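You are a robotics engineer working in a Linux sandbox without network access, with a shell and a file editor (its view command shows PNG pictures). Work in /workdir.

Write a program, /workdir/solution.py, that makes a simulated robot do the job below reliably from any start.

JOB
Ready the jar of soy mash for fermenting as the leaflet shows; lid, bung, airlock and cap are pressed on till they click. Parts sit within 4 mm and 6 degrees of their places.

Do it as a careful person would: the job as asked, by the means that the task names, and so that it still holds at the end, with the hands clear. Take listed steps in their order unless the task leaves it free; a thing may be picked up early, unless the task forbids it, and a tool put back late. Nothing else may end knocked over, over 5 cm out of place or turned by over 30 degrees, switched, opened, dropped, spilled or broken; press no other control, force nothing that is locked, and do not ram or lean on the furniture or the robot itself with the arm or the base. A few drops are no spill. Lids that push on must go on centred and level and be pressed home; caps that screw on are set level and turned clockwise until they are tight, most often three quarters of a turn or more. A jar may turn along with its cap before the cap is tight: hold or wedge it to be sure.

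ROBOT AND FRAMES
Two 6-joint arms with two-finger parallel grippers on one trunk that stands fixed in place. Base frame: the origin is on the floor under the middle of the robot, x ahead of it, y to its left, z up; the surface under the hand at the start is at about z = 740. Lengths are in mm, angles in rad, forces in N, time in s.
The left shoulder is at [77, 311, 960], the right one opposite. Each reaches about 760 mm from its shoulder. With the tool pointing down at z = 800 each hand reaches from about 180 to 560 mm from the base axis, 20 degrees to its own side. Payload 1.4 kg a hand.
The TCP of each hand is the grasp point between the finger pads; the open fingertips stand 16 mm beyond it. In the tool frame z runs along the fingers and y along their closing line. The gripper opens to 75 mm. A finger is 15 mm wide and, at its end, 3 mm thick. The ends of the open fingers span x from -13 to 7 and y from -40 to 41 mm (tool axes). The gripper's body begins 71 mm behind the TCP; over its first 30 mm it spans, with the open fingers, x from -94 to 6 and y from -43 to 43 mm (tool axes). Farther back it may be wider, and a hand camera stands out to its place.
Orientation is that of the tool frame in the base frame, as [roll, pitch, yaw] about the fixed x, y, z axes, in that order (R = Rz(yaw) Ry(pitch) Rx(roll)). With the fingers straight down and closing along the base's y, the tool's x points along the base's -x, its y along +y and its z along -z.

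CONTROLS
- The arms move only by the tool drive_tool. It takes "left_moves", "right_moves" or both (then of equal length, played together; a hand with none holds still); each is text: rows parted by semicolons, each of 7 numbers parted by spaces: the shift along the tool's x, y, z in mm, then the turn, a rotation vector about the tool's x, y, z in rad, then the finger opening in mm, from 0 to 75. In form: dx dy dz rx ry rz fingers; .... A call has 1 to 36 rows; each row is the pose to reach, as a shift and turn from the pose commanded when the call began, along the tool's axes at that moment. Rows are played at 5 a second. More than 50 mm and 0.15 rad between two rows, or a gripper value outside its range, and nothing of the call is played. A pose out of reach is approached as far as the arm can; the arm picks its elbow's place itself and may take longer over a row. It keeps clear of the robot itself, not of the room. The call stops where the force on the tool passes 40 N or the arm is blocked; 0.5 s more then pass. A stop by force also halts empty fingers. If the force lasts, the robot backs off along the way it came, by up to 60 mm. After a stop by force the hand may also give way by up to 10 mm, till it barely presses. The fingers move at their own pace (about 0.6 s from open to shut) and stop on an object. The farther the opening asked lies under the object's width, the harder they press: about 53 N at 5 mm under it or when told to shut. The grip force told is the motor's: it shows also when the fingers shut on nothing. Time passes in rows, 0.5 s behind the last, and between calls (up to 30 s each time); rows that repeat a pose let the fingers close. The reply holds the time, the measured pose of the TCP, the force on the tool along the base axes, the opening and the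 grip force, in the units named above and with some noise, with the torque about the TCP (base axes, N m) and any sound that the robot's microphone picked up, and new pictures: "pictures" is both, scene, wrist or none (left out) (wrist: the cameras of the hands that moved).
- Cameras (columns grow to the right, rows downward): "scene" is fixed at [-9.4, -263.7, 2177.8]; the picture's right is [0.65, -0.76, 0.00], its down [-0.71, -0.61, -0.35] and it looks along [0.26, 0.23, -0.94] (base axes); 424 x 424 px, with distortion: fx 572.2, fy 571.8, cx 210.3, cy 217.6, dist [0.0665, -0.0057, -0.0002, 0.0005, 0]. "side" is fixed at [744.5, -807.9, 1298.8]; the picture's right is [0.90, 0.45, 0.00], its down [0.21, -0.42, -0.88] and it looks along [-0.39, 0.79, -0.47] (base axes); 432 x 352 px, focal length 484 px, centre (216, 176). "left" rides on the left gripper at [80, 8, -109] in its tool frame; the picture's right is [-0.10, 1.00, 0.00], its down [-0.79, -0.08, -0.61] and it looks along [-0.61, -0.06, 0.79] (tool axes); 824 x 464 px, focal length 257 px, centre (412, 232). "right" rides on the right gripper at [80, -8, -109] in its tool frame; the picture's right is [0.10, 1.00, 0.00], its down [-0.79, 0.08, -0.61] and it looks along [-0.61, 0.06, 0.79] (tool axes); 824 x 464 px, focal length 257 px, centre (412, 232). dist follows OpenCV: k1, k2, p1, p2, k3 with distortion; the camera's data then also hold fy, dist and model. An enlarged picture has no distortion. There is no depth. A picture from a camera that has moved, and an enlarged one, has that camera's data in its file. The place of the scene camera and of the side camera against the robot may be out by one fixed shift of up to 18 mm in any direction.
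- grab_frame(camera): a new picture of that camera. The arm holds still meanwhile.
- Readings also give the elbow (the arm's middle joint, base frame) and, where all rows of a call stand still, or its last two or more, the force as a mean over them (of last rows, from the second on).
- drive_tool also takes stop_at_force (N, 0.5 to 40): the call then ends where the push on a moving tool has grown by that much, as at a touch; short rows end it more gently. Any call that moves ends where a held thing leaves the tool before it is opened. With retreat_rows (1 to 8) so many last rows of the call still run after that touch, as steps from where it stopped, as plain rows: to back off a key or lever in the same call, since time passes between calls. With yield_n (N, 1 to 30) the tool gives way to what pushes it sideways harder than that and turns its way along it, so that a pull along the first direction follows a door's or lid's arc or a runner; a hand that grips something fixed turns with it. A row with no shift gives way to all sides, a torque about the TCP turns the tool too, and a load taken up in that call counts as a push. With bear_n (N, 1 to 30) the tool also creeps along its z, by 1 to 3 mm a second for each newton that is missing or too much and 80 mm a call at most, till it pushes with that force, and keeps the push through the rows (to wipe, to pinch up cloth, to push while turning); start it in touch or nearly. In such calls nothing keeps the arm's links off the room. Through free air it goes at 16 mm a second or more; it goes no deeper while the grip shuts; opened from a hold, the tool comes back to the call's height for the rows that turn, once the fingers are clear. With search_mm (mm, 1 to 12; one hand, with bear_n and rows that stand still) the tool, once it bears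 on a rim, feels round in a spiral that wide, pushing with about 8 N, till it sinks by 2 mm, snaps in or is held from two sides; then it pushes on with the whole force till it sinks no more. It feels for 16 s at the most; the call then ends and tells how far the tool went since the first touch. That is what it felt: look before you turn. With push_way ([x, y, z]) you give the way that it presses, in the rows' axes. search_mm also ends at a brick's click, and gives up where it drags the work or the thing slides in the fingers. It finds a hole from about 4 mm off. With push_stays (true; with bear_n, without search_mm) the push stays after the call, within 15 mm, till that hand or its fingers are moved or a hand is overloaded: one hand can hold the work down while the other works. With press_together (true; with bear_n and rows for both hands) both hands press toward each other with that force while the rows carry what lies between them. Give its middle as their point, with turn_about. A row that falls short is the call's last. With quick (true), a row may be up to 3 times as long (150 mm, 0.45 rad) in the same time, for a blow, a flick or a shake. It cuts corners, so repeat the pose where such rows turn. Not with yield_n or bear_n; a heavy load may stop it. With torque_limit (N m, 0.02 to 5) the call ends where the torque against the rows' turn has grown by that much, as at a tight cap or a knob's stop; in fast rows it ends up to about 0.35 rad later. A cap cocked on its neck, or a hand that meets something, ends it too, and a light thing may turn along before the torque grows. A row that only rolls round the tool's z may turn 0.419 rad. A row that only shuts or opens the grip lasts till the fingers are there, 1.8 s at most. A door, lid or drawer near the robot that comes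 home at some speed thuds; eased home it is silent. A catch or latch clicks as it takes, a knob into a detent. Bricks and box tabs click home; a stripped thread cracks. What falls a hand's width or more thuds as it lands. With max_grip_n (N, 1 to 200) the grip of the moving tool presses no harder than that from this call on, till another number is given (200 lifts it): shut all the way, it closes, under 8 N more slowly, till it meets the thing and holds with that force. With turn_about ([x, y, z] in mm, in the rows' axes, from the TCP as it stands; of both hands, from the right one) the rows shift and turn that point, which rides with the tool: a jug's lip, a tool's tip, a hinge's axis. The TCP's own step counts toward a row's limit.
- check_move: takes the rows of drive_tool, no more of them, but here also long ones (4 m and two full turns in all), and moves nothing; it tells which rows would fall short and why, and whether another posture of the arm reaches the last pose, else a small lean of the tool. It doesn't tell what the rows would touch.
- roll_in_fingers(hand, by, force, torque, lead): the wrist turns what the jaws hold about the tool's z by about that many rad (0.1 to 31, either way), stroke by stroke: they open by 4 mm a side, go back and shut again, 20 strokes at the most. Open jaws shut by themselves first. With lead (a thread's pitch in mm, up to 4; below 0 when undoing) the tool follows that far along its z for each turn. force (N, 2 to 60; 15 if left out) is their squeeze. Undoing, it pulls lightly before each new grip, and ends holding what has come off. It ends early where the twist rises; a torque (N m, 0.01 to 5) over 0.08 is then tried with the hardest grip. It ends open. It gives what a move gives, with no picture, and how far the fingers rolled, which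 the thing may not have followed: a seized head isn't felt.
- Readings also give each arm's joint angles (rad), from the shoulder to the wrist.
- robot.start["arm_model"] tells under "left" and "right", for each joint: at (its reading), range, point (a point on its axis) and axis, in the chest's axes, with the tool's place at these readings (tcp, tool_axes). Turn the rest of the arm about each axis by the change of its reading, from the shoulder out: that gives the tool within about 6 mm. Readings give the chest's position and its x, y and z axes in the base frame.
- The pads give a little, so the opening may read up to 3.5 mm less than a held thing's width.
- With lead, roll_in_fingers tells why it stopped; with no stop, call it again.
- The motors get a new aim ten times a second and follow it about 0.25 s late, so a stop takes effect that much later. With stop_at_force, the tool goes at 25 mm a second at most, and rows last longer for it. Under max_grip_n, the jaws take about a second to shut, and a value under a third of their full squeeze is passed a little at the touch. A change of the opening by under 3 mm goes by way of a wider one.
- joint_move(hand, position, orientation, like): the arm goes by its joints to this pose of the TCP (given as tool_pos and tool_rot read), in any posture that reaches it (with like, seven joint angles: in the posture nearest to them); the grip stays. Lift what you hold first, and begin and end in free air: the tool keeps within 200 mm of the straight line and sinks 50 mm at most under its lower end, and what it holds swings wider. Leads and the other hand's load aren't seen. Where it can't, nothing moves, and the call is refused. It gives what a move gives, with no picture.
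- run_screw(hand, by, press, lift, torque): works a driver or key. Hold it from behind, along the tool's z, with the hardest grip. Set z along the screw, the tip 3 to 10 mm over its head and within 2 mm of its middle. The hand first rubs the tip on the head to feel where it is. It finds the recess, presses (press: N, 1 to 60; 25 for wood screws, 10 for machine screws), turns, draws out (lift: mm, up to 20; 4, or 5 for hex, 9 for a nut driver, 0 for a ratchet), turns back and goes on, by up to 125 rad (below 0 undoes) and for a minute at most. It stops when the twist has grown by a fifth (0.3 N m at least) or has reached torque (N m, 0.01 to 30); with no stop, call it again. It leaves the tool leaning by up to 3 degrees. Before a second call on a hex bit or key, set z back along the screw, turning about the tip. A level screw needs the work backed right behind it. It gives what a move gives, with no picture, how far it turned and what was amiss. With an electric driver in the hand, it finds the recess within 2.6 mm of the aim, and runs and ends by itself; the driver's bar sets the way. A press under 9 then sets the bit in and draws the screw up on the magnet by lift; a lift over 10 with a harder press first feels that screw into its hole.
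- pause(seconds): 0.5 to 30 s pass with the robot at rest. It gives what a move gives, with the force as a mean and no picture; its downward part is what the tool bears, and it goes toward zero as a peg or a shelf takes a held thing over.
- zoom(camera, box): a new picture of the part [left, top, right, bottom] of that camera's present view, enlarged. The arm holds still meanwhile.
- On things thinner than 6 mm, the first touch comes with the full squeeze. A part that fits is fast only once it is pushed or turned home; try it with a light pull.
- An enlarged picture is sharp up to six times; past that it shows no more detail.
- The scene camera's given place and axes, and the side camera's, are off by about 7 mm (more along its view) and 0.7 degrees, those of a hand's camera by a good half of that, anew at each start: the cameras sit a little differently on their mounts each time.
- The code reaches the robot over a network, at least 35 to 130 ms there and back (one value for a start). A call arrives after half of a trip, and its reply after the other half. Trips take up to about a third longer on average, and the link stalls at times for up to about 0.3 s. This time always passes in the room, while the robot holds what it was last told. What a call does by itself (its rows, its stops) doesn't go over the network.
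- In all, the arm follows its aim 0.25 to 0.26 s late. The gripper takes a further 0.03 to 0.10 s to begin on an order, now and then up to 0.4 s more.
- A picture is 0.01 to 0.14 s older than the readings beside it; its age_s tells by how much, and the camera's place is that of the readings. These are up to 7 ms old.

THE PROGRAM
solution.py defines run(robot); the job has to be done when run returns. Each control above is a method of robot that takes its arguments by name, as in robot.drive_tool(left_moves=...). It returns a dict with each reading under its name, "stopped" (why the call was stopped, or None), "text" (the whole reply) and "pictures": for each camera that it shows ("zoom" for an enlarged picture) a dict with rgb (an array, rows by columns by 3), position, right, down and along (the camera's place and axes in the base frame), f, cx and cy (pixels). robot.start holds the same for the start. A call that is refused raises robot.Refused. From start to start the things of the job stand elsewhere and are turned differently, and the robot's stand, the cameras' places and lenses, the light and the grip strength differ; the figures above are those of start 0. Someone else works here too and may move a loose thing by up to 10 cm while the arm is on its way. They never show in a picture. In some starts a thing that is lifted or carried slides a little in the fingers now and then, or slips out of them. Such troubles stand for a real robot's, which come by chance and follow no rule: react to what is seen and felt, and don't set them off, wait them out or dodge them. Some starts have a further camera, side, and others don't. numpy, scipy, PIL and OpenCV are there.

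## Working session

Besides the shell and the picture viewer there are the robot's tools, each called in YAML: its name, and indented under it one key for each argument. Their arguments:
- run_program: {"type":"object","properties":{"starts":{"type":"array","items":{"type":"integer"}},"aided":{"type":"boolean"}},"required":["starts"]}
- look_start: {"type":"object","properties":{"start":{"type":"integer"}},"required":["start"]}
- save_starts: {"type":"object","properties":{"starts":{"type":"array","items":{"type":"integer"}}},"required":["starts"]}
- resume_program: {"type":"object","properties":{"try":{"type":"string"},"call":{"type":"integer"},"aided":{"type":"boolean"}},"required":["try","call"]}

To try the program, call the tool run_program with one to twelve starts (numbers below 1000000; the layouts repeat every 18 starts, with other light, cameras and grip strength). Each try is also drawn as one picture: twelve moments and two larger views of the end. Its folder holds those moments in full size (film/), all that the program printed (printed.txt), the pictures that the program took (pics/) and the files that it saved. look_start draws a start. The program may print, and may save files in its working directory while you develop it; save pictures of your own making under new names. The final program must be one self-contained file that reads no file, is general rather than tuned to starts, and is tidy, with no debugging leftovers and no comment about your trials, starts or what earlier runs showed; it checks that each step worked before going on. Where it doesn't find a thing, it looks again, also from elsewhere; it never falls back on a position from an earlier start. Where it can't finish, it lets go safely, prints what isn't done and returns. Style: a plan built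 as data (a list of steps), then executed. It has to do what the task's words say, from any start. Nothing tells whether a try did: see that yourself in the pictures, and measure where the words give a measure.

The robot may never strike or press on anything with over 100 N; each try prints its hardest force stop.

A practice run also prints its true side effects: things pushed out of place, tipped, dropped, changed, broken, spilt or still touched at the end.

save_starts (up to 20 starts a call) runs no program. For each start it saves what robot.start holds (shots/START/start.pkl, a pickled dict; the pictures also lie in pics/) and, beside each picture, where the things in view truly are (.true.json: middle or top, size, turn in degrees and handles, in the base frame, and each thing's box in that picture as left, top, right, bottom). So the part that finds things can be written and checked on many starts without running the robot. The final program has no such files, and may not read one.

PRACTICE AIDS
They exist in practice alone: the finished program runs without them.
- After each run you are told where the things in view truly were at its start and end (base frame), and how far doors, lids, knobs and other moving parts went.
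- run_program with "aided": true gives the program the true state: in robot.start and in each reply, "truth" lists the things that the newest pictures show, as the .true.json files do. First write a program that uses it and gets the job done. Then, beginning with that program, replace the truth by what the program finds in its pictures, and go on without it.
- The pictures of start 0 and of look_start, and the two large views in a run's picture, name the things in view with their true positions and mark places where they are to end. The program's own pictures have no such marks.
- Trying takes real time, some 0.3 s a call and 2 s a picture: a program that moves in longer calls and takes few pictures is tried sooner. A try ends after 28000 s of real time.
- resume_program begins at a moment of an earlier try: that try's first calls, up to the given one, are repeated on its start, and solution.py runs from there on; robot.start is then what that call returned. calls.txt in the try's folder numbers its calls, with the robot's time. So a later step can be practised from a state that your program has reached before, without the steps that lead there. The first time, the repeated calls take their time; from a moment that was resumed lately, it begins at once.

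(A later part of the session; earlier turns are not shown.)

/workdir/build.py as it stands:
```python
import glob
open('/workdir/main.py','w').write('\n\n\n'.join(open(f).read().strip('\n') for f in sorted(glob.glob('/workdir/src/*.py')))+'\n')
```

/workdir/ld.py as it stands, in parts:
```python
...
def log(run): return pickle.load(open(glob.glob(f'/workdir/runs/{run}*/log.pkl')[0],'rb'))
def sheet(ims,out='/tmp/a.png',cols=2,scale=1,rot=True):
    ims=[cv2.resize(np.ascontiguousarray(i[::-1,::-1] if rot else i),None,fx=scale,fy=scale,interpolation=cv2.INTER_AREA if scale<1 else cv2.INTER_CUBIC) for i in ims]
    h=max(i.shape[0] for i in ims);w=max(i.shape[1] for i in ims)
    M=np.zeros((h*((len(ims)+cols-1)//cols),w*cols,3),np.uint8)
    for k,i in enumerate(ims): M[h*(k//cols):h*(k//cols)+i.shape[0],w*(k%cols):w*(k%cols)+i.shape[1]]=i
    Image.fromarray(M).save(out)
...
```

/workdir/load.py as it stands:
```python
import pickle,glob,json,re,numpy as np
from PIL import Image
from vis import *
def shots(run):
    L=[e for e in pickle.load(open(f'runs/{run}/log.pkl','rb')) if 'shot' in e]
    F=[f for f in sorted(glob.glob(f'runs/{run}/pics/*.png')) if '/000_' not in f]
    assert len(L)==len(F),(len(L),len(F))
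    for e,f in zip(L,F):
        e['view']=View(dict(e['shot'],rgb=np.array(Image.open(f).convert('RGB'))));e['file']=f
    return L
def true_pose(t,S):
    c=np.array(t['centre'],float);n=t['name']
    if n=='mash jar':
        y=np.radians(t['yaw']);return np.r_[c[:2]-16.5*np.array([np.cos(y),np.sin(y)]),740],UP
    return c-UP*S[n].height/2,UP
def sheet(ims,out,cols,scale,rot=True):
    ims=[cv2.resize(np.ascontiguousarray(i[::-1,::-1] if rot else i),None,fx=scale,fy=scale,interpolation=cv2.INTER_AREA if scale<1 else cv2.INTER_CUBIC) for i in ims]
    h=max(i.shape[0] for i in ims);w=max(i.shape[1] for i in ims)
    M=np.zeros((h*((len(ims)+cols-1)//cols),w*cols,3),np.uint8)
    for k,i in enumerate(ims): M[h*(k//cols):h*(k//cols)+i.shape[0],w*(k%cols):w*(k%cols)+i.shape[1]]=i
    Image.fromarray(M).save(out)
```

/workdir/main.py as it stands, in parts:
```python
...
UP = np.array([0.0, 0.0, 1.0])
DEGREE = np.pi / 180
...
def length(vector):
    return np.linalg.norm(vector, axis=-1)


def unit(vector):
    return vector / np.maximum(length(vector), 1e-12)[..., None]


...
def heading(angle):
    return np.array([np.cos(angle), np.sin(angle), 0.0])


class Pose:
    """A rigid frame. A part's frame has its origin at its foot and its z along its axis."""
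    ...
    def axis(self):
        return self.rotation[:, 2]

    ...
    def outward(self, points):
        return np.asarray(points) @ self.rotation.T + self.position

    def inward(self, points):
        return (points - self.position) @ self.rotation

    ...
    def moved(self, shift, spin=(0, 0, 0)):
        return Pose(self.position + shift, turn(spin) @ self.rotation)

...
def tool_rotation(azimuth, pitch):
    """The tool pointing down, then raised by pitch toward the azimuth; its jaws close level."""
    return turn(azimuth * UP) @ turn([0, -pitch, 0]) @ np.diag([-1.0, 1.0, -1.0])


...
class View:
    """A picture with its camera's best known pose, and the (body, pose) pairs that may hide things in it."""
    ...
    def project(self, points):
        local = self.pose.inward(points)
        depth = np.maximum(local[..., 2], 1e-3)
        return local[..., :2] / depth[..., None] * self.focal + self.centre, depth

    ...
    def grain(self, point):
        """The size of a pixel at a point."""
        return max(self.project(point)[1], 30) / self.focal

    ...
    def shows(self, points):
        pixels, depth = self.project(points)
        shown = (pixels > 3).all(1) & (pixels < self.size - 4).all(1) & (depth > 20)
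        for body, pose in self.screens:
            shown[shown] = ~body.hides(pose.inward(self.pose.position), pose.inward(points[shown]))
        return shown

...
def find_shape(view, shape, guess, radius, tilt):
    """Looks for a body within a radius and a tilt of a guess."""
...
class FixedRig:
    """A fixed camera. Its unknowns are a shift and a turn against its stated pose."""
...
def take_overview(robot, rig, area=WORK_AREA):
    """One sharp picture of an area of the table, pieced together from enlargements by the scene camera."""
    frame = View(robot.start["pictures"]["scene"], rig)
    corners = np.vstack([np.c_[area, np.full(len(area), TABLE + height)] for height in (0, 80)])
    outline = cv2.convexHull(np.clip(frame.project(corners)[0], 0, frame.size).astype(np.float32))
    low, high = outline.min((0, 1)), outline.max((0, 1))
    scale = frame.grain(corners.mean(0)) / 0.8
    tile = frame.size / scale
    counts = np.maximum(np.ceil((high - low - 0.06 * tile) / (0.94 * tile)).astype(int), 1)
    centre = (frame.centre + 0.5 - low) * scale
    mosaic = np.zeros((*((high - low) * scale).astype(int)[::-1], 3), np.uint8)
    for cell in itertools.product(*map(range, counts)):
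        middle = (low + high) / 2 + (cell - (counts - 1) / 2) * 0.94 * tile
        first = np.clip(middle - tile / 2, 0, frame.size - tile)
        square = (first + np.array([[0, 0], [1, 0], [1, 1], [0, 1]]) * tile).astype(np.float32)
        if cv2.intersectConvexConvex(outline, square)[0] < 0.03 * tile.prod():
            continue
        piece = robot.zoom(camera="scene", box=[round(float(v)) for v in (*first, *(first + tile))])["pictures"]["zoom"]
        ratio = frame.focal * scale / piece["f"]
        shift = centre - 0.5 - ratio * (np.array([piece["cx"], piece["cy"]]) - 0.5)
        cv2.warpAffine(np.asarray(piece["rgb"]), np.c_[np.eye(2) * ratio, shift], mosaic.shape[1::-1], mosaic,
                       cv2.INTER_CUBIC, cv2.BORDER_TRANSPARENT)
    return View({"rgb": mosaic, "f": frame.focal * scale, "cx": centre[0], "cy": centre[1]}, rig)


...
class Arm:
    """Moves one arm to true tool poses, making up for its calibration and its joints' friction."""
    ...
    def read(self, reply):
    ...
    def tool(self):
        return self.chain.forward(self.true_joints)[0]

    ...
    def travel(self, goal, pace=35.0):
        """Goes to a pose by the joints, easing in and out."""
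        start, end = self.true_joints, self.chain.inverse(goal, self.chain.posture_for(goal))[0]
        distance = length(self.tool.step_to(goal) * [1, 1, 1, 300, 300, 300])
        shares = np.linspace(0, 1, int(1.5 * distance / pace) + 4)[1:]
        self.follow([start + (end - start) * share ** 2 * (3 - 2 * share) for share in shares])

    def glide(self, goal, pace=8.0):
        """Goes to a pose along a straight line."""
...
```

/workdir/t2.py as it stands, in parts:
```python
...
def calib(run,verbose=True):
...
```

```bash
cd /workdir; python3 - <<'E'
from ld import *
for run in('019_start100','019_start104'):
  d=log(run)
  for k,p in d['start']['pictures'].items(): print(k,{a:b for a,b in p.items() if a not in('rgb','position','right','down','along')})
  for s in d['shots'][1:6:2]: print(s['tag'],{a:b for a,b in s['pic'].items() if a not in('rgb','position','right','down','along')})
  print([(t['name'],t['centre'][2],t['size']) for t in d['start']['truth']])
import collections
c=collections.Counter()
for s in range(18):
  st=pickle.load(open(f'shots/{s}/start.pkl','rb'))
  for k,p in st['pictures'].items(): c[(k,round(p['f']),'dist' in p,p['rgb'].shape)]+=1
print(c)
E
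```

```text
scene {'f': 440.0, 'cx': 210.3, 'cy': 217.6, 'fy': 439.7, 'dist': array([ 0.07, -0.01, -0.  ,  0.  ,  0.  ]), 'model': 'radial', 'age_s': 0.044}
right {'f': 257.1, 'cx': 412.0, 'cy': 232.0, 'age_s': 0.036}
left {'f': 257.1, 'cx': 412.0, 'cy': 232.0, 'age_s': 0.043}
side {'f': 483.6, 'cx': 216.0, 'cy': 176.0, 'age_s': 0.029}
tips {'f': 945.6, 'cx': 412.0, 'cy': 301.9, 'age_s': 0.026}
cal {'f': 257.1, 'cx': 412.0, 'cy': 232.0, 'age_s': 0.027}
jar {'f': 529.5, 'cx': 412.0, 'cy': 477.9, 'age_s': 0.044}
[('mash jar', 800.0, [141.0, 108.0, 120.0]), ('pressing plate', 769.0, [83.0, 83.0, 47.0]), ('stoneware weight', 758.0, [54.0, 54.0, 16.0]), ('stoneware weight', 758.0, [54.0, 54.0, 16.0]), ('sealing ring', 754.0, [108.0, 108.0, 9.0]), ('airlock float', 754.0, [22.0, 22.0, 28.0]), ('dial thermometer', 774.0, [32.0, 32.0, 68.0]), ('jar lid', 765.0, [105.0, 105.0, 30.0]), ('bored bung', 761.0, [30.0, 29.0, 22.0]), ('airlock', 783.0, [34.0, 34.0, 66.0]), ('airlock cap', 755.0, [42.0, 42.0, 14.0]), ('airlock board', 765.0, [280.0, 190.0, 50.0]), ('weight board', 745.0, [280.0, 190.0, 10.0])]
scene {'f': 399.5, 'cx': 210.3, 'cy': 217.6, 'fy': 399.2, 'dist': array([ 0.07, -0.01, -0.  ,  0.  ,  0.  ]), 'model': 'radial', 'age_s': 0.047}
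right {'f': 257.1, 'cx': 412.0, 'cy': 232.0, 'age_s': 0.034}
left {'f': 257.1, 'cx': 412.0, 'cy': 232.0, 'age_s': 0.04}
side {'f': 464.5, 'cx': 216.0, 'cy': 176.0, 'age_s': 0.053}
tips {'f': 945.6, 'cx': 412.0, 'cy': 301.9, 'age_s': 0.033}
cal {'f': 257.1, 'cx': 412.0, 'cy': 232.0, 'age_s': 0.039}
jar {'f': 529.5, 'cx': 412.0, 'cy': 477.9, 'age_s': 0.041}
[('mash jar', 800.0, [141.0, 108.0, 120.0]), ('pressing plate', 770.0, [83.0, 83.0, 47.0]), ('stoneware weight', 758.0, [54.0, 54.0, 16.0]), ('stoneware weight', 758.0, [54.0, 54.0, 16.0]), ('sealing ring', 754.0, [108.0, 108.0, 9.0]), ('airlock float', 754.0, [22.0, 22.0, 28.0]), ('dial thermometer', 774.0, [32.0, 32.0, 68.0]), ('jar lid', 765.0, [105.0, 105.0, 30.0]), ('bored bung', 751.0, [30.0, 29.0, 22.0]), ('airlock', 773.0, [34.0, 34.0, 66.0]), ('airlock cap', 753.0, [42.0, 42.0, 14.0]), ('airlock board', 765.0, [280.0, 190.0, 50.0]), ('weight board', 745.0, [280.0, 190.0, 10.0])]
Counter({('right', 257, False, (464, 824, 3)): 18, ('left', 257, False, (464, 824, 3)): 18, ('side', 484, False, (352, 432, 3)): 8, ('scene', 572, True, (424, 424, 3)): 3, ('side', 420, False, (352, 432, 3)): 2, ('scene', 422, True, (424, 424, 3)): 1, ('scene', 548, True, (424, 424, 3)): 1, ('side', 453, False, (352, 432, 3)): 1, ('scene', 321, True, (424, 424, 3)): 1, ('scene', 436, True, (424, 424, 3)): 1, ('side', 480, False, (352, 432, 3)): 1, ('scene', 462, True, (424, 424, 3)): 1, ('side', 427, False, (352, 432, 3)): 1, ('scene', 364, True, (424, 424, 3)): 1, ('scene', 378, True, (424, 424, 3)): 1, ('scene', 335, True, (424, 424, 3)): 1, ('scene', 333, True, (424, 424, 3)): 1, ('scene', 409, True, (424, 424, 3)): 1, ('side', 468, False, (352, 432, 3)): 1, ('scene', 527, True, (424, 424, 3)): 1, ('scene', 547, True, (424, 424, 3)):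 1, ('scene', 403, True, (424, 424, 3)): 1, ('side', 455, False, (352, 432, 3)): 1, ('scene', 412, True, (424, 424, 3)): 1, ('side', 459, False, (352, 432, 3)): 1, ('scene', 501, True, (424, 424, 3)): 1, ('side', 410, False, (352, 432, 3)): 1, ('side', 414, False, (352, 432, 3)): 1})
```

```bash
cd /workdir; cat > t3.py <<'E'
from t2 import *
from scipy.optimize import least_squares
for run in('019_start100','019_start104'):
  d,rigs,C,M=calib(run,False)
  for s in d['shots']:
    if s['tag']!='cal': continue
    v=s['view'];obs=[]
    for t,sh,L in M:
        mid=L.pose.at(sh.middle)
        if sh is JAR or t['tilt'] not in(0,180) or not v.shows(mid+np.array([[1,0,0],[-1,0,0],[0,1,0],[0,-1,0]])*sh.radius*.9).all() or v.grain(mid)>sh.size/10: continue
        m=find_shape(v,sh,L.pose,12,0)
        if m.quality>.7: obs.append((t['name'][-6:],v.pose.inward(m.pose.at(sh.middle)),np.array(L.pose.at(sh.middle)),sh,v.pose.rotation.T@m.pose.axis*np.sign(m.pose.axis[2])))
    if len(obs)<3: continue
    def res(x):
        P=v.pose.moved(x[:3],x[3:6]);return np.concatenate([np.r_[(unit(P.inward(o[2]))-unit(o[1]))*length(o[1])/.5,(P.rotation.T@UP-o[4])*57/.4] for o in obs])
    r=least_squares(res,np.zeros(6));P=v.pose.moved(r.x[:3],r.x[3:6])
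    print(s['side'],'cost %.1f'%r.cost,r.x[:3],r.x[3:]*57,[(o[0],round(100*(length(o[1])/length(P.inward(o[2]))-1),1)) for o in obs])
E
python3 t3.py
```

```text
left cost 2.4 [-2.51  0.77 -0.29] [ 0.06 -0.34 -0.01] [('weight', np.float64(0.4)), ('g ring', np.float64(0.3)), ('ar lid', np.float64(0.5))]
left cost 2.3 [-2.93 -0.13 -2.33] [-0.1  -0.58  0.11] [('ar lid', np.float64(0.7)), ('d bung', np.float64(0.9)), ('irlock', np.float64(-0.7))]
left cost 0.2 [-1.84 -1.4  -0.45] [ 0.04 -0.33  0.24] [('weight', np.float64(1.4)), ('weight', np.float64(0.8)), ('g ring', np.float64(1.0))]
right cost 2.7 [-1.71 -2.83 -3.1 ] [ 0.63 -0.52  0.21] [('ar lid', np.float64(0.4)), ('d bung', np.float64(2.6)), ('irlock', np.float64(1.7))]
right cost 1.7 [-4.65  0.38  0.63] [-0.12 -0.58 -0.24] [('weight', np.float64(2.1)), ('weight', np.float64(2.4)), ('ar lid', np.float64(-1.1))]
left cost 2.0 [ 0.92 -1.41  1.58] [-0.18  0.19 -0.01] [('weight', np.float64(0.1)), ('weight', np.float64(0.0)), ('g ring', np.float64(0.5)), ('ar lid', np.float64(0.0))]
left cost 9.1 [ 3.14  2.5  -0.96] [-0.13  0.22 -0.13] [('g ring', np.float64(1.1)), ('ometer', np.float64(-2.5)), ('ar lid', np.float64(0.5)), ('d bung', np.float64(2.2))]
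left cost 2.6 [-0.07 -0.98 -0.14] [ 0.19 -0.03  0.06] [('weight', np.float64(0.7)), ('weight', np.float64(0.1)), ('g ring', np.float64(0.6)), ('ar lid', np.float64(0.0))]
right cost 28.4 [-0.59  2.95  1.12] [-0.15  0.03 -0.23] [('g ring', np.float64(2.8)), (' float', np.float64(2.2)), ('ometer', np.float64(0.7)), ('ar lid', np.float64(0.4)), ('d bung', np.float64(-0.5)), ('irlock', np.float64(3.4))]
right cost 3.6 [-0.45  0.5   1.51] [-0.21  0.   -0.11] [('weight', np.float64(1.2)), ('weight', np.float64(1.0)), ('g ring', np.float64(1.1)), ('ometer', np.float64(3.9)), ('ar lid', np.float64(0.4))]
right cost 8.5 [-1.74  0.18 -1.46] [-0.12 -0.45  0.05] [('g ring', np.float64(2.4)), (' float', np.float64(3.0)), ('ometer', np.float64(1.6)), ('ar lid', np.float64(0.7)), ('d bung', np.float64(0.1))]
```

```bash
cd /workdir; cat > t4.py <<'E'
from t2 import *
d,rigs,C,M=calib('019_start100',False)
J=M[0][2].pose;ims=[]
S=[s for s in d['shots'] if s['tag']=='jar']
def circ(v,im,r,z,col):
    a=np.linspace(0,2*np.pi,90);P=J.outward(np.c_[r*np.cos(a),r*np.sin(a),z+0*a])
    for p in v.project(P)[0]: cv2.circle(im,tuple(np.round(p*16).astype(int).tolist()),14,col,-1,cv2.LINE_AA,4)
for s in (S[0],S[5],S[6],S[11]):
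    v=s['view'];im=v.rgb.copy()
    for r,z,c in((47.5,120,(255,0,255)),(44.5,120,(0,255,255)),(53,100,(255,255,0)),(54,73,(255,0,0)),(54,65,(255,0,0)),(50,70,(0,255,0))): circ(v,im,r,z,c)
    ims.append(im)
sheet(ims)
E
python3 t4.py
```

```text
(no output)
```

View /tmp/a.png

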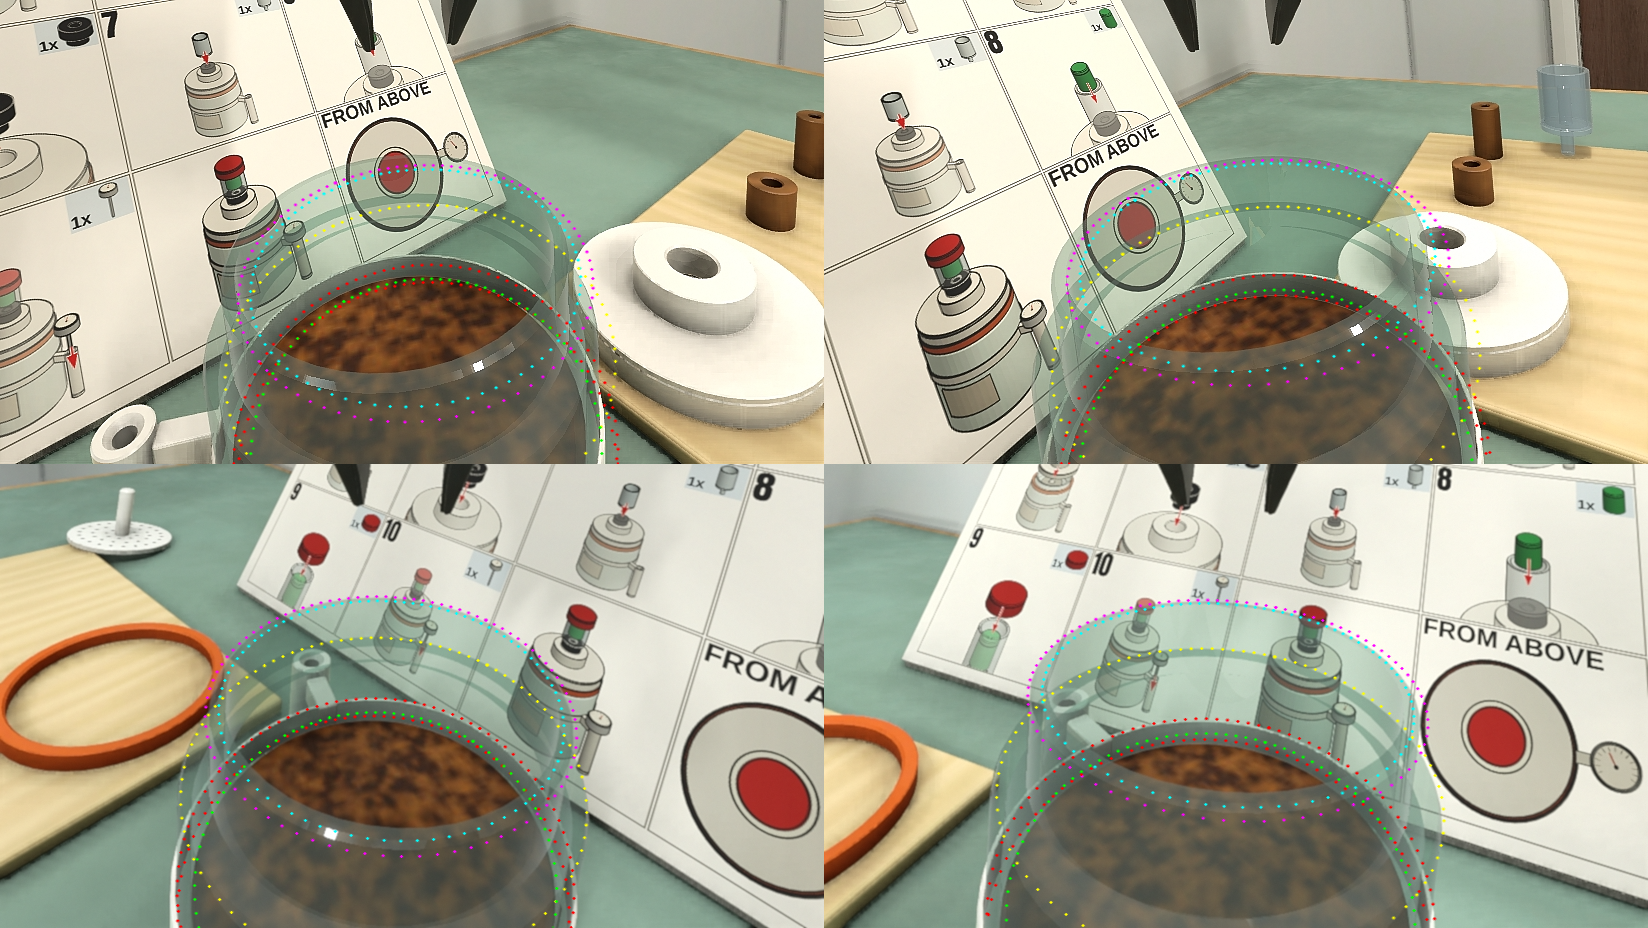

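```bash
cd /workdir; python3 - <<'E'
from ld import *
d=log('019_start104');S=[s for s in d['shots'] if s['tag']=='jar']
a=S[5]['pic']['rgb'][:380,150:674];b=S[11]['pic']['rgb'][:380,150:674]
f=lambda i:(255*(i/255.)**.7).astype(np.uint8)
sheet([f(a),f(b)],scale=1.5)
E
```

```text
(no output)
```

View /tmp/a.png

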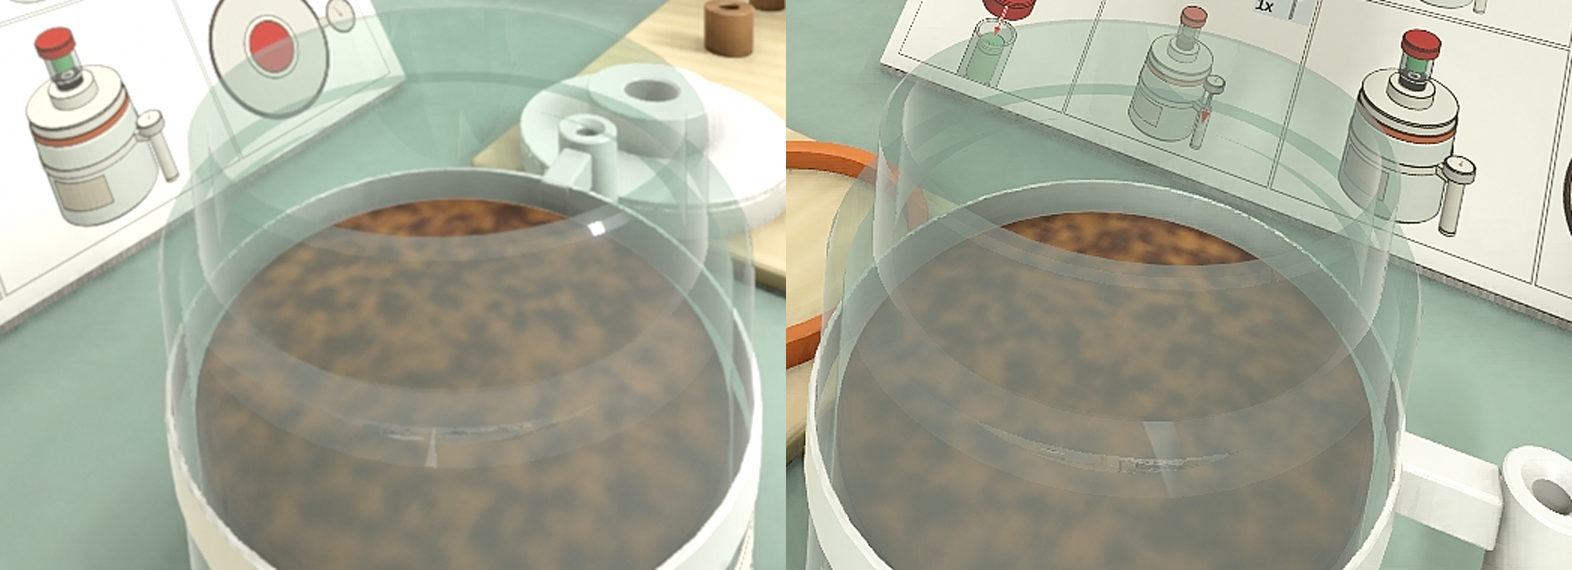

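```bash
cd /workdir; cat > t5.py <<'E'
from t2 import *
from scipy.optimize import minimize
from scipy.ndimage import map_coordinates
V=[]
for run in('019_start100','019_start104'):
  d,rigs,C,M=calib(run,False)
  for i in(0,4,5,6,10,11):
    s=[s for s in d['shots'] if s['tag']=='jar'][i];V.append([s['view'],M[0][2].pose])
pickle.dump(V,open('/tmp/V.pkl','wb'))
E
python3 t5.py; cat > t6.py <<'E'
from ld import *
from scipy.optimize import minimize
V=pickle.load(open('/tmp/V.pkl','rb'))
a=np.linspace(0,2*np.pi,240,endpoint=False)
def tens(v,s):
    p=cv2.GaussianBlur(v.rgb.astype(np.float32),(0,0),s);dx,dy=cv2.Sobel(p,-1,1,0)/8,cv2.Sobel(p,-1,0,1)/8
    xx,yy,xy=(dx*dx).sum(2),(dy*dy).sum(2),(dx*dy).sum(2);n=xx+yy+(3/s)**2
    return np.dstack([(xx-yy)/n,2*xy/n,p.min(2)])
def score(v,T,J,r,z,sel=None):
    P=J.outward(np.c_[r*np.cos(a),r*np.sin(a),z+0*a]);px=v.project(P)[0];t=unit(np.roll(px,1,0)-np.roll(px,-1,0))
    ok=(px>2).all(1)&(px<v.size-3).all(1)
    S=cv2.remap(T,px[None].astype(np.float32),None,cv2.INTER_LINEAR)[0]
    return (ok*((t[:,1]**2-t[:,0]**2)*S[:,0]-2*t[:,0]*t[:,1]*S[:,1])).sum()/240
TT={s:[tens(v,s) for v,J in V] for s in(4,2,1)}
p=np.array([72.5,48.5,70])
def tot(i,x,p,s):
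    v,J=V[i];J=J.moved(x[:3],np.r_[x[3:],0]/57);T=TT[s][i]
    return -(score(v,T,J,53.5 if s>1 else 54,p[0])+score(v,T,J,p[1],p[2]))+.02*(x[3:]**2).sum()/.1
X=np.zeros((len(V),5))
for i in range(len(V)):
    g=[np.r_[x,y,z,0,0] for x in range(-6,7,2) for y in range(-6,7,2) for z in range(-4,5,2)];X[i]=min(g,key=lambda x:tot(i,x,p,4))
for s in(4,2,2,1,1):
    for i in range(len(V)): X[i]=minimize(lambda x:tot(i,x,p,s),X[i],method='Nelder-Mead',options=dict(initial_simplex=X[i]+np.vstack([np.zeros(5),np.diag([1,1,1,.2,.2])*s/2]),maxfev=200)).x
    q=min([(r,z) for r in np.arange(45,52,.25) for z in np.arange(63,74,.5)],key=lambda q:sum(tot(i,X[i],np.r_[p[0],q],s) for i in range(len(V))));p[1:]=q;print(s,p)
print(X)
R=np.arange(38,58,.25);Z=np.arange(55,128,.25)
Mp=np.array([[sum(score(V[i][0],TT[1][i],V[i][1].moved(X[i,:3],np.r_[X[i,3:],0]/57),r,z) for i in range(len(V))) for r in R] for z in Z])/len(V)
from scipy.ndimage import maximum_filter
for j,k in zip(*np.nonzero((Mp==maximum_filter(Mp,5))&(Mp>.17))): print('r %.2f z %.2f  %.2f'%(R[k],Z[j],Mp[j,k]))
pickle.dump(X,open('/tmp/X.pkl','wb'))
E
time python3 t6.py
```

```text
4 [72.5  51.75 73.5 ]
2 [72.5  51.75 73.5 ]
2 [72.5  51.75 73.5 ]
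1 [72.5  51.75 73.5 ]
1 [72.5  51.75 73.5 ]
[[ 1.02  3.24  6.26 -0.04  0.2 ]
 [ 0.5   0.79  5.36  0.08  0.1 ]
 [-0.79  4.25  4.01  0.12  0.1 ]
 [-2.58 -0.3   2.01 -0.01  0.01]
 [-1.41 -3.1   0.91 -0.1   0.08]
 [-2.6   1.21  0.98  0.    0.23]
 [-6.86  2.23  3.27  0.    0.07]
 [-2.01 -0.14  0.82 -0.12  0.06]
 [-4.81  3.66  3.04  0.07  0.17]
 [-3.12 -2.03  2.38 -0.13 -0.11]
 [-1.68 -3.03  0.9  -0.12  0.11]
 [-3.86 -1.21  1.34  0.1   0.19]]
r 53.50 z 63.75  0.39
r 50.50 z 66.25  0.51
r 53.50 z 67.00  0.29
r 51.25 z 68.75  0.29
r 53.75 z 72.50  0.59
r 53.00 z 72.75  0.58
r 38.00 z 77.00  0.18
r 42.25 z 80.75  0.27
r 40.75 z 81.75  0.26
r 38.00 z 83.75  0.22
r 42.50 z 84.25  0.19
r 38.00 z 85.25  0.21
r 51.50 z 91.50  0.26
r 49.00 z 93.50  0.27
r 45.75 z 94.50  0.22
r 41.75 z 97.25  0.28
r 43.00 z 97.25  0.28
r 51.25 z 97.75  0.24
r 51.00 z 101.00  0.37
r 45.00 z 101.25  0.41
r 47.50 z 103.00  0.31
r 45.50 z 104.00  0.28
r 41.50 z 105.50  0.21
r 40.50 z 106.00  0.21
r 46.50 z 119.50  0.35
r 43.50 z 121.00  0.42
real	2m54.061s
user	2m49.513s
sys	0m0.379s
```

```bash
cd /workdir; python3 - <<'E'
s=open('src/40_survey.py').read()
s=s.replace('''        ratio = frame.focal * scale / piece["f"]
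''','''        seen = frame.rgb[int(first[1]):int(first[1] + tile[1]), int(first[0]):int(first[0] + tile[0])]
        gain = np.median((seen + 1.0) / (cv2.resize(piece["rgb"], seen.shape[1::-1], interpolation=cv2.INTER_AREA) + 1.0), (0, 1))
        ratio = frame.focal * scale / piece["f"]
''').replace('''cv2.warpAffine(np.asarray(piece["rgb"]), np.c_''','''cv2.warpAffine(cv2.transform(piece["rgb"], np.diag(gain)), np.c_''')
open('src/40_survey.py','w').write(s)
E
python3 build.py; cat > solution.py <<'E'
import sys,os,pickle
os.environ['OMP_NUM_THREADS']='1'
sys.path.insert(0,'/workdir')
from main import *
def run(robot):
    A={s:Arm(robot,s) for s in('left','right')};L=[]
    T={t['name']:t for t in robot.start['truth']};jar=np.array(T['mash jar']['centre'])-16.5*heading(T['mash jar']['yaw']*DEGREE);jar[2]=740
    def park(a,sg): a.travel(Pose([280,450*sg,990],tool_rotation(0,0)))
    def shot(a,tag,box=None):
        r=robot.zoom(camera=a.side,box=box) if box else robot.grab_frame(camera=a.side)
        L.append(dict(tag=tag,side=a.side,pic=list(r['pictures'].values())[0],joints=a.joints.copy(),ways=a.ways.copy(),width=a.width,truth=r.get('truth')))
    for s,sg in(('left',1),('right',-1)): park(A[s],sg)
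    v=take_overview(robot,FixedRig(robot.start['pictures']['scene']))
    for s,sg in(('left',1),('right',-1)):
        a=A[s];shot(a,'tips',[300,150,524,276]);a.opening=0
        for p,az,pit in(([420,330,930],0,15),([420,160,930],-35,25)):
            a.travel(Pose(np.multiply(p,[1,sg,1]),tool_rotation(az*sg*DEGREE,pit*DEGREE)));shot(a,'cal')
        if int(os.getcwd().split('start')[-1])<111:
          for az,h,pit in((-35,930,30),(-35,880,45),(-10,840,50)):
            a.travel(Pose(jar+UP*(h-740)-130*heading(az*sg*DEGREE),tool_rotation(az*sg*DEGREE,pit*DEGREE)))
            vv=View(L[-1]['pic'] if L[-1]['tag']=='cal' else L[-1]['pic'],a.rig,(a.joints,a.ways));vv.focal=257.1;vv.centre=np.array([412,232]);c=vv.project(jar+UP*60)[0];hh=95/vv.grain(jar+UP*60)
            c=np.clip(c,[hh*1.776,hh],[824-hh*1.776,464-hh]);shot(a,'jar',[int(c[0]-hh*1.776),int(c[1]-hh),int(c[0]+hh*1.776),int(c[1]+hh)])
          a.glide(a.tool.moved([0,0,80]))
        park(a,sg)
    pickle.dump(dict(start=robot.start,over={'rgb':v.rgb,'f':v.focal,'cx':v.centre[0]+.5,'cy':v.centre[1]+.5},shots=L),open('log.pkl','wb'))
E
```

```text
(no output)
```

run_program:
  starts: [108,110,112,114,115,120,125]
  aided: true

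```text
start 108: the program ran to its end; ended at 55 s after 43 calls; force stops 0; side effects: none; picture: runs/020_start108/film.png
truly, at the start (base frame, mm): mash jar middle [522.0, 8.0, 800.0], turned 4.0 degrees; pressing plate middle [556.0, 442.0, 773.0], turned -173.0 degrees; stoneware weight middle [421.0, 416.0, 758.0], turned -91.0 degrees; stoneware weight middle [560.0, 283.0, 758.0], turned 146.0 degrees; sealing ring middle [487.0, 173.0, 753.0], turned 4.0 degrees; airlock float middle [476.0, -343.0, 764.0], turned 13.0 degrees; dial thermometer middle [482.0, -261.0, 766.0], turned -126.0 degrees; jar lid middle [521.0, -130.0, 765.0], turned -90.0 degrees; bored bung middle [338.0, -178.0, 751.0], turned 48.0 degrees; airlock middle [614.0, -285.0, 773.0], turned -167.0 degrees; airlock cap middle [393.0, -260.0, 757.0], turned 87.0 degrees; weight board middle [480.0, 321.0, 745.0], turned -91.0 degrees; airlock board middle [483.0, -210.0, 765.0], turned -90.0 degrees
truly, at the end (base frame, mm): mash jar middle [522.0, 8.0, 800.0], turned 4.0 degrees; pressing plate middle [556.0, 442.0, 773.0], turned -173.0 degrees; stoneware weight middle [421.0, 416.0, 758.0], turned -91.0 degrees; stoneware weight middle [560.0, 283.0, 758.0], turned 146.0 degrees; sealing ring middle [487.0, 173.0, 753.0], turned 4.0 degrees; airlock float middle [476.0, -343.0, 764.0], turned 13.0 degrees; dial thermometer middle [482.0, -261.0, 766.0], turned -126.0 degrees; jar lid middle [521.0, -130.0, 765.0], turned -90.0 degrees; bored bung middle [338.0, -178.0, 751.0], turned 48.0 degrees; airlock middle [614.0, -285.0, 773.0], turned -167.0 degrees; airlock cap middle [393.0, -260.0, 757.0], turned 87.0 degrees; weight board middle [480.0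, 321.0, 745.0], turned -91.0 degrees; airlock board middle [483.0, -210.0, 765.0], turned -90.0 degrees

start 110: the program ran to its end; ended at 57 s after 43 calls; force stops 0; side effects: none; picture: runs/020_start110/film.png
truly, at the start (base frame, mm): mash jar middle [514.0, 45.0, 800.0], turned -82.0 degrees; pressing plate middle [528.0, 380.0, 773.0], turned -90.0 degrees; stoneware weight middle [423.0, 385.0, 758.0], turned -90.0 degrees; stoneware weight middle [423.0, 295.0, 758.0], turned -90.0 degrees; sealing ring middle [518.0, 215.0, 754.0], turned -90.0 degrees; airlock float middle [583.0, -372.0, 754.0], turned -101.0 degrees; dial thermometer middle [238.0, -96.0, 750.0], turned -108.0 degrees; jar lid middle [529.0, -148.0, 765.0], turned -19.0 degrees; bored bung middle [394.0, -254.0, 761.0], turned 5.0 degrees; airlock middle [574.0, -250.0, 783.0], turned 23.0 degrees; airlock cap middle [329.0, -120.0, 747.0], turned 49.0 degrees; airlock board middle [483.0, -210.0, 765.0], turned -90.0 degrees; weight board middle [483.0, 290.0, 745.0], turned -90.0 degrees
truly, at the end (base frame, mm): mash jar middle [454.0, 40.0, 800.0], turned -99.0 degrees; pressing plate middle [528.0, 380.0, 773.0], turned -90.0 degrees; stoneware weight middle [423.0, 385.0, 758.0], turned -90.0 degrees; stoneware weight middle [423.0, 295.0, 758.0], turned -90.0 degrees; sealing ring middle [518.0, 215.0, 754.0], turned -90.0 degrees; airlock float middle [583.0, -372.0, 754.0], turned -101.0 degrees; dial thermometer middle [238.0, -96.0, 750.0], turned -108.0 degrees; jar lid middle [529.0, -148.0, 765.0], turned -19.0 degrees; bored bung middle [394.0, -254.0, 761.0], turned 5.0 degrees; airlock middle [574.0, -250.0, 783.0], turned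 23.0 degrees; airlock cap middle [329.0, -120.0, 747.0], turned 49.0 degrees; weight board middle [483.0, 290.0, 745.0], turned -90.0 degrees; airlock board middle [483.0, -210.0, 765.0], turned -90.0 degrees

start 112: the program ran to its end; ended at 34 s after 29 calls; force stops 0; side effects: none; picture: runs/020_start112/film.png
truly, at the start (base frame, mm): mash jar middle [552.0, -57.0, 800.0], turned -102.0 degrees; pressing plate middle [609.0, 242.0, 773.0], turned 85.0 degrees; stoneware weight middle [473.0, 285.0, 758.0], turned -90.0 degrees; stoneware weight middle [473.0, 195.0, 758.0], turned -90.0 degrees; sealing ring middle [568.0, 115.0, 754.0], turned -90.0 degrees; airlock float middle [457.0, -195.0, 764.0], turned -6.0 degrees; dial thermometer middle [409.0, -334.0, 756.0], turned 15.0 degrees; jar lid middle [591.0, -233.0, 765.0], turned -129.0 degrees; bored bung middle [368.0, -276.0, 751.0], turned -67.0 degrees; airlock middle [522.0, -415.0, 783.0], turned -136.0 degrees; airlock cap middle [445.0, -362.0, 757.0], turned 121.0 degrees; airlock board middle [534.0, -312.0, 765.0], turned -90.0 degrees; weight board middle [533.0, 190.0, 745.0], turned -90.0 degrees
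truly, at the end (base frame, mm): mash jar middle [552.0, -57.0, 800.0], turned -102.0 degrees; pressing plate middle [609.0, 242.0, 773.0], turned 85.0 degrees; stoneware weight middle [473.0, 285.0, 758.0], turned -90.0 degrees; stoneware weight middle [473.0, 195.0, 758.0], turned -90.0 degrees; sealing ring middle [568.0, 115.0, 754.0], turned -90.0 degrees; airlock float middle [457.0, -195.0, 764.0], turned -6.0 degrees; dial thermometer middle [409.0, -334.0, 756.0], turned 15.0 degrees; jar lid middle [591.0, -233.0, 765.0], turned -129.0 degrees; bored bung middle [368.0, -276.0, 751.0], turned -67.0 degrees; airlock middle [522.0, -415.0, 783.0], turned -136.0 degrees; airlock cap middle [445.0, -362.0, 757.0], turned 121.0 degrees; airlock board middle [534.0, -312.0, 765.0], turned -90.0 degrees; weight board middle [533.0, 190.0, 745.0], turned -90.0 degrees

start 114: the program ran to its end; ended at 33 s after 28 calls; force stops 0; side effects: none; picture: runs/020_start114/film.png
truly, at the start (base frame, mm): mash jar middle [515.0, -14.0, 800.0], turned -69.0 degrees; pressing plate middle [595.0, 288.0, 771.0], turned -5.0 degrees; stoneware weight middle [423.0, 335.0, 758.0], turned -90.0 degrees; stoneware weight middle [423.0, 245.0, 758.0], turned -90.0 degrees; sealing ring middle [518.0, 165.0, 754.0], turned -90.0 degrees; airlock float middle [329.0, -188.0, 754.0], turned -127.0 degrees; dial thermometer middle [578.0, -482.0, 756.0], turned 106.0 degrees; jar lid middle [555.0, -194.0, 765.0], turned 171.0 degrees; bored bung middle [366.0, -306.0, 754.0], turned 93.0 degrees; airlock middle [451.0, -297.0, 783.0], turned 133.0 degrees; airlock cap middle [404.0, -405.0, 754.0], turned -108.0 degrees; airlock board middle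 [483.0, -260.0, 765.0], turned -90.0 degrees; weight board middle [483.0, 240.0, 745.0], turned -90.0 degrees
truly, at the end (base frame, mm): mash jar middle [515.0, -14.0, 800.0], turned -69.0 degrees; pressing plate middle [595.0, 288.0, 771.0], turned -5.0 degrees; stoneware weight middle [423.0, 335.0, 758.0], turned -90.0 degrees; stoneware weight middle [423.0, 245.0, 758.0], turned -90.0 degrees; sealing ring middle [518.0, 165.0, 754.0], turned -90.0 degrees; airlock float middle [329.0, -188.0, 754.0], turned -127.0 degrees; dial thermometer middle [578.0, -482.0, 756.0], turned 106.0 degrees; jar lid middle [555.0, -194.0, 765.0], turned 171.0 degrees; bored bung middle [366.0, -306.0, 754.0], turned 93.0 degrees; airlock middle [451.0, -297.0, 783.0], turned 133.0 degrees; airlock cap middle [404.0, -405.0, 754.0], turned -108.0 degrees; airlock board middle [483.0, -260.0, 765.0], turned -90.0 degrees; weight board middle [483.0, 240.0, 745.0], turned -90.0 degrees

start 115: the program ran to its end; ended at 31 s after 31 calls; force stops 0; side effects: none; picture: runs/020_start115/film.png
truly, at the start (base frame, mm): mash jar middle [525.0, 32.0, 800.0], turned 81.0 degrees; pressing plate middle [676.0, 381.0, 763.0], turned -17.0 degrees; stoneware weight middle [473.0, 385.0, 758.0], turned -90.0 degrees; stoneware weight middle [473.0, 295.0, 758.0], turned -90.0 degrees; sealing ring middle [568.0, 215.0, 754.0], turned -90.0 degrees; airlock float middle [614.0, -342.0, 764.0], turned -92.0 degrees; dial thermometer middle [495.0, -336.0, 766.0], turned -104.0 degrees; jar lid middle [669.0, -248.0, 761.0], turned 8.0 degrees; bored bung middle [548.0, -145.0, 761.0], turned -98.0 degrees; airlock middle [409.0, -283.0, 773.0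], turned -94.0 degrees; airlock cap middle [471.0, -159.0, 757.0], turned -14.0 degrees; weight board middle [533.0, 290.0, 745.0], turned -90.0 degrees; airlock board middle [533.0, -210.0, 765.0], turned -90.0 degrees
truly, at the end (base frame, mm): mash jar middle [525.0, 32.0, 800.0], turned 81.0 degrees; pressing plate middle [676.0, 381.0, 763.0], turned -17.0 degrees; stoneware weight middle [473.0, 385.0, 758.0], turned -90.0 degrees; stoneware weight middle [473.0, 295.0, 758.0], turned -90.0 degrees; sealing ring middle [568.0, 215.0, 754.0], turned -90.0 degrees; airlock float middle [614.0, -342.0, 764.0], turned -92.0 degrees; dial thermometer middle [495.0, -336.0, 766.0], turned -104.0 degrees; jar lid middle [669.0, -248.0, 761.0], turned 8.0 degrees; bored bung middle [548.0, -145.0, 761.0], turned -98.0 degrees; airlock middle [409.0, -283.0, 773.0], turned -94.0 degrees; airlock cap middle [471.0, -159.0, 757.0], turned -14.0 degrees; weight board middle [533.0, 290.0, 745.0], turned -90.0 degrees; airlock board middle [533.0, -210.0, 765.0], turned -90.0 degrees

start 120: the program ran to its end; ended at 36 s after 27 calls; force stops 0; side effects: none; picture: runs/020_start120/film.png
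truly, at the start (base frame, mm): mash jar middle [500.0, 7.0, 800.0], turned -96.0 degrees; pressing plate middle [628.0, 291.0, 763.0], turned 48.0 degrees; stoneware weight middle [423.0, 335.0, 758.0], turned -90.0 degrees; stoneware weight middle [423.0, 245.0, 758.0], turned -90.0 degrees; sealing ring middle [518.0, 165.0, 754.0], turned -90.0 degrees; airlock float middle [363.0, -390.0, 754.0], turned 2.0 degrees; dial thermometer middle [296.0, -154.0, 750.0], turned 150.0 degrees; jar lid middle [646.0, -367.0, 760.0], turned 102.0 degrees; bored bung middle [443.0, -441.0, 751.0], turned -165.0 degrees; airlock middle [594.0, -262.0, 783.0], turned -87.0 degrees; airlock cap middle [388.0, -252.0, 752.0], turned 27.0 degrees; airlock board middle [504.0, -253.0, 765.0], turned -86.0 degrees; weight board middle [483.0, 240.0, 745.0], turned -90.0 degrees
truly, at the end (base frame, mm): mash jar middle [500.0, 7.0, 800.0], turned -96.0 degrees; pressing plate middle [628.0, 291.0, 763.0], turned 48.0 degrees; stoneware weight middle [423.0, 335.0, 758.0], turned -90.0 degrees; stoneware weight middle [423.0, 245.0, 758.0], turned -90.0 degrees; sealing ring middle [518.0, 165.0, 754.0], turned -90.0 degrees; airlock float middle [363.0, -390.0, 754.0], turned 2.0 degrees; dial thermometer middle [296.0, -154.0, 750.0], turned 150.0 degrees; jar lid middle [646.0, -367.0, 760.0], turned 102.0 degrees; bored bung middle [443.0, -441.0, 751.0], turned -165.0 degrees; airlock middle [594.0, -262.0, 783.0], turned -87.0 degrees; airlock cap middle [388.0, -252.0, 752.0], turned 27.0 degrees; weight board middle [483.0, 240.0, 745.0], turned -90.0 degrees; airlock board middle [504.0, -253.0, 765.0], turned -86.0 degrees

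start 125: the program ran to its end; ended at 33 s after 28 calls; force stops 0; side effects: none; picture: runs/020_start125/film.png
truly, at the start (base frame, mm): mash jar middle [509.0, 50.0, 800.0], turned -98.0 degrees; pressing plate middle [620.0, 399.0, 763.0], turned -76.0 degrees; stoneware weight middle [423.0, 385.0, 758.0], turned -90.0 degrees; stoneware weight middle [423.0, 295.0, 758.0], turned -90.0 degrees; sealing ring middle [518.0, 215.0, 754.0], turned -90.0 degrees; airlock float middle [337.0, -194.0, 754.0], turned 86.0 degrees; dial thermometer middle [547.0, -272.0, 766.0], turned -108.0 degrees; jar lid middle [526.0, -116.0, 765.0], turned 38.0 degrees; bored bung middle [347.0, -315.0, 751.0], turned 135.0 degrees; airlock middle [554.0, -405.0, 773.0], turned 107.0 degrees; airlock cap middle [451.0, -321.0, 757.0], turned -138.0 degrees; weight board middle [483.0, 290.0, 745.0], turned -90.0 degrees; airlock board middle [483.0, -210.0, 765.0], turned -90.0 degrees
truly, at the end (base frame, mm): mash jar middle [509.0, 50.0, 800.0], turned -98.0 degrees; pressing plate middle [620.0, 399.0, 763.0], turned -76.0 degrees; stoneware weight middle [423.0, 385.0, 758.0], turned -90.0 degrees; stoneware weight middle [423.0, 295.0, 758.0], turned -90.0 degrees; sealing ring middle [518.0, 215.0, 754.0], turned -90.0 degrees; airlock float middle [337.0, -194.0, 754.0], turned 86.0 degrees; dial thermometer middle [547.0, -272.0, 766.0], turned -108.0 degrees; jar lid middle [526.0, -116.0, 765.0], turned 38.0 degrees; bored bung middle [347.0, -315.0, 751.0], turned 135.0 degrees; airlock middle [554.0, -405.0, 773.0], turned 107.0 degrees; airlock cap middle [451.0, -321.0, 757.0], turned -138.0 degrees; weight board middle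 [483.0, 290.0, 745.0], turned -90.0 degrees; airlock board middle [483.0, -210.0, 765.0], turned -90.0 degrees
```

```bash
cd /workdir; python3 - <<'E'
from ld import *
d=log('020_start108');S=[s for s in d['shots'] if s['tag']=='jar']
sheet([s['pic']['rgb'][:,120:704] for s in S],cols=3,scale=.9)
E
```

```text
(no output)
```

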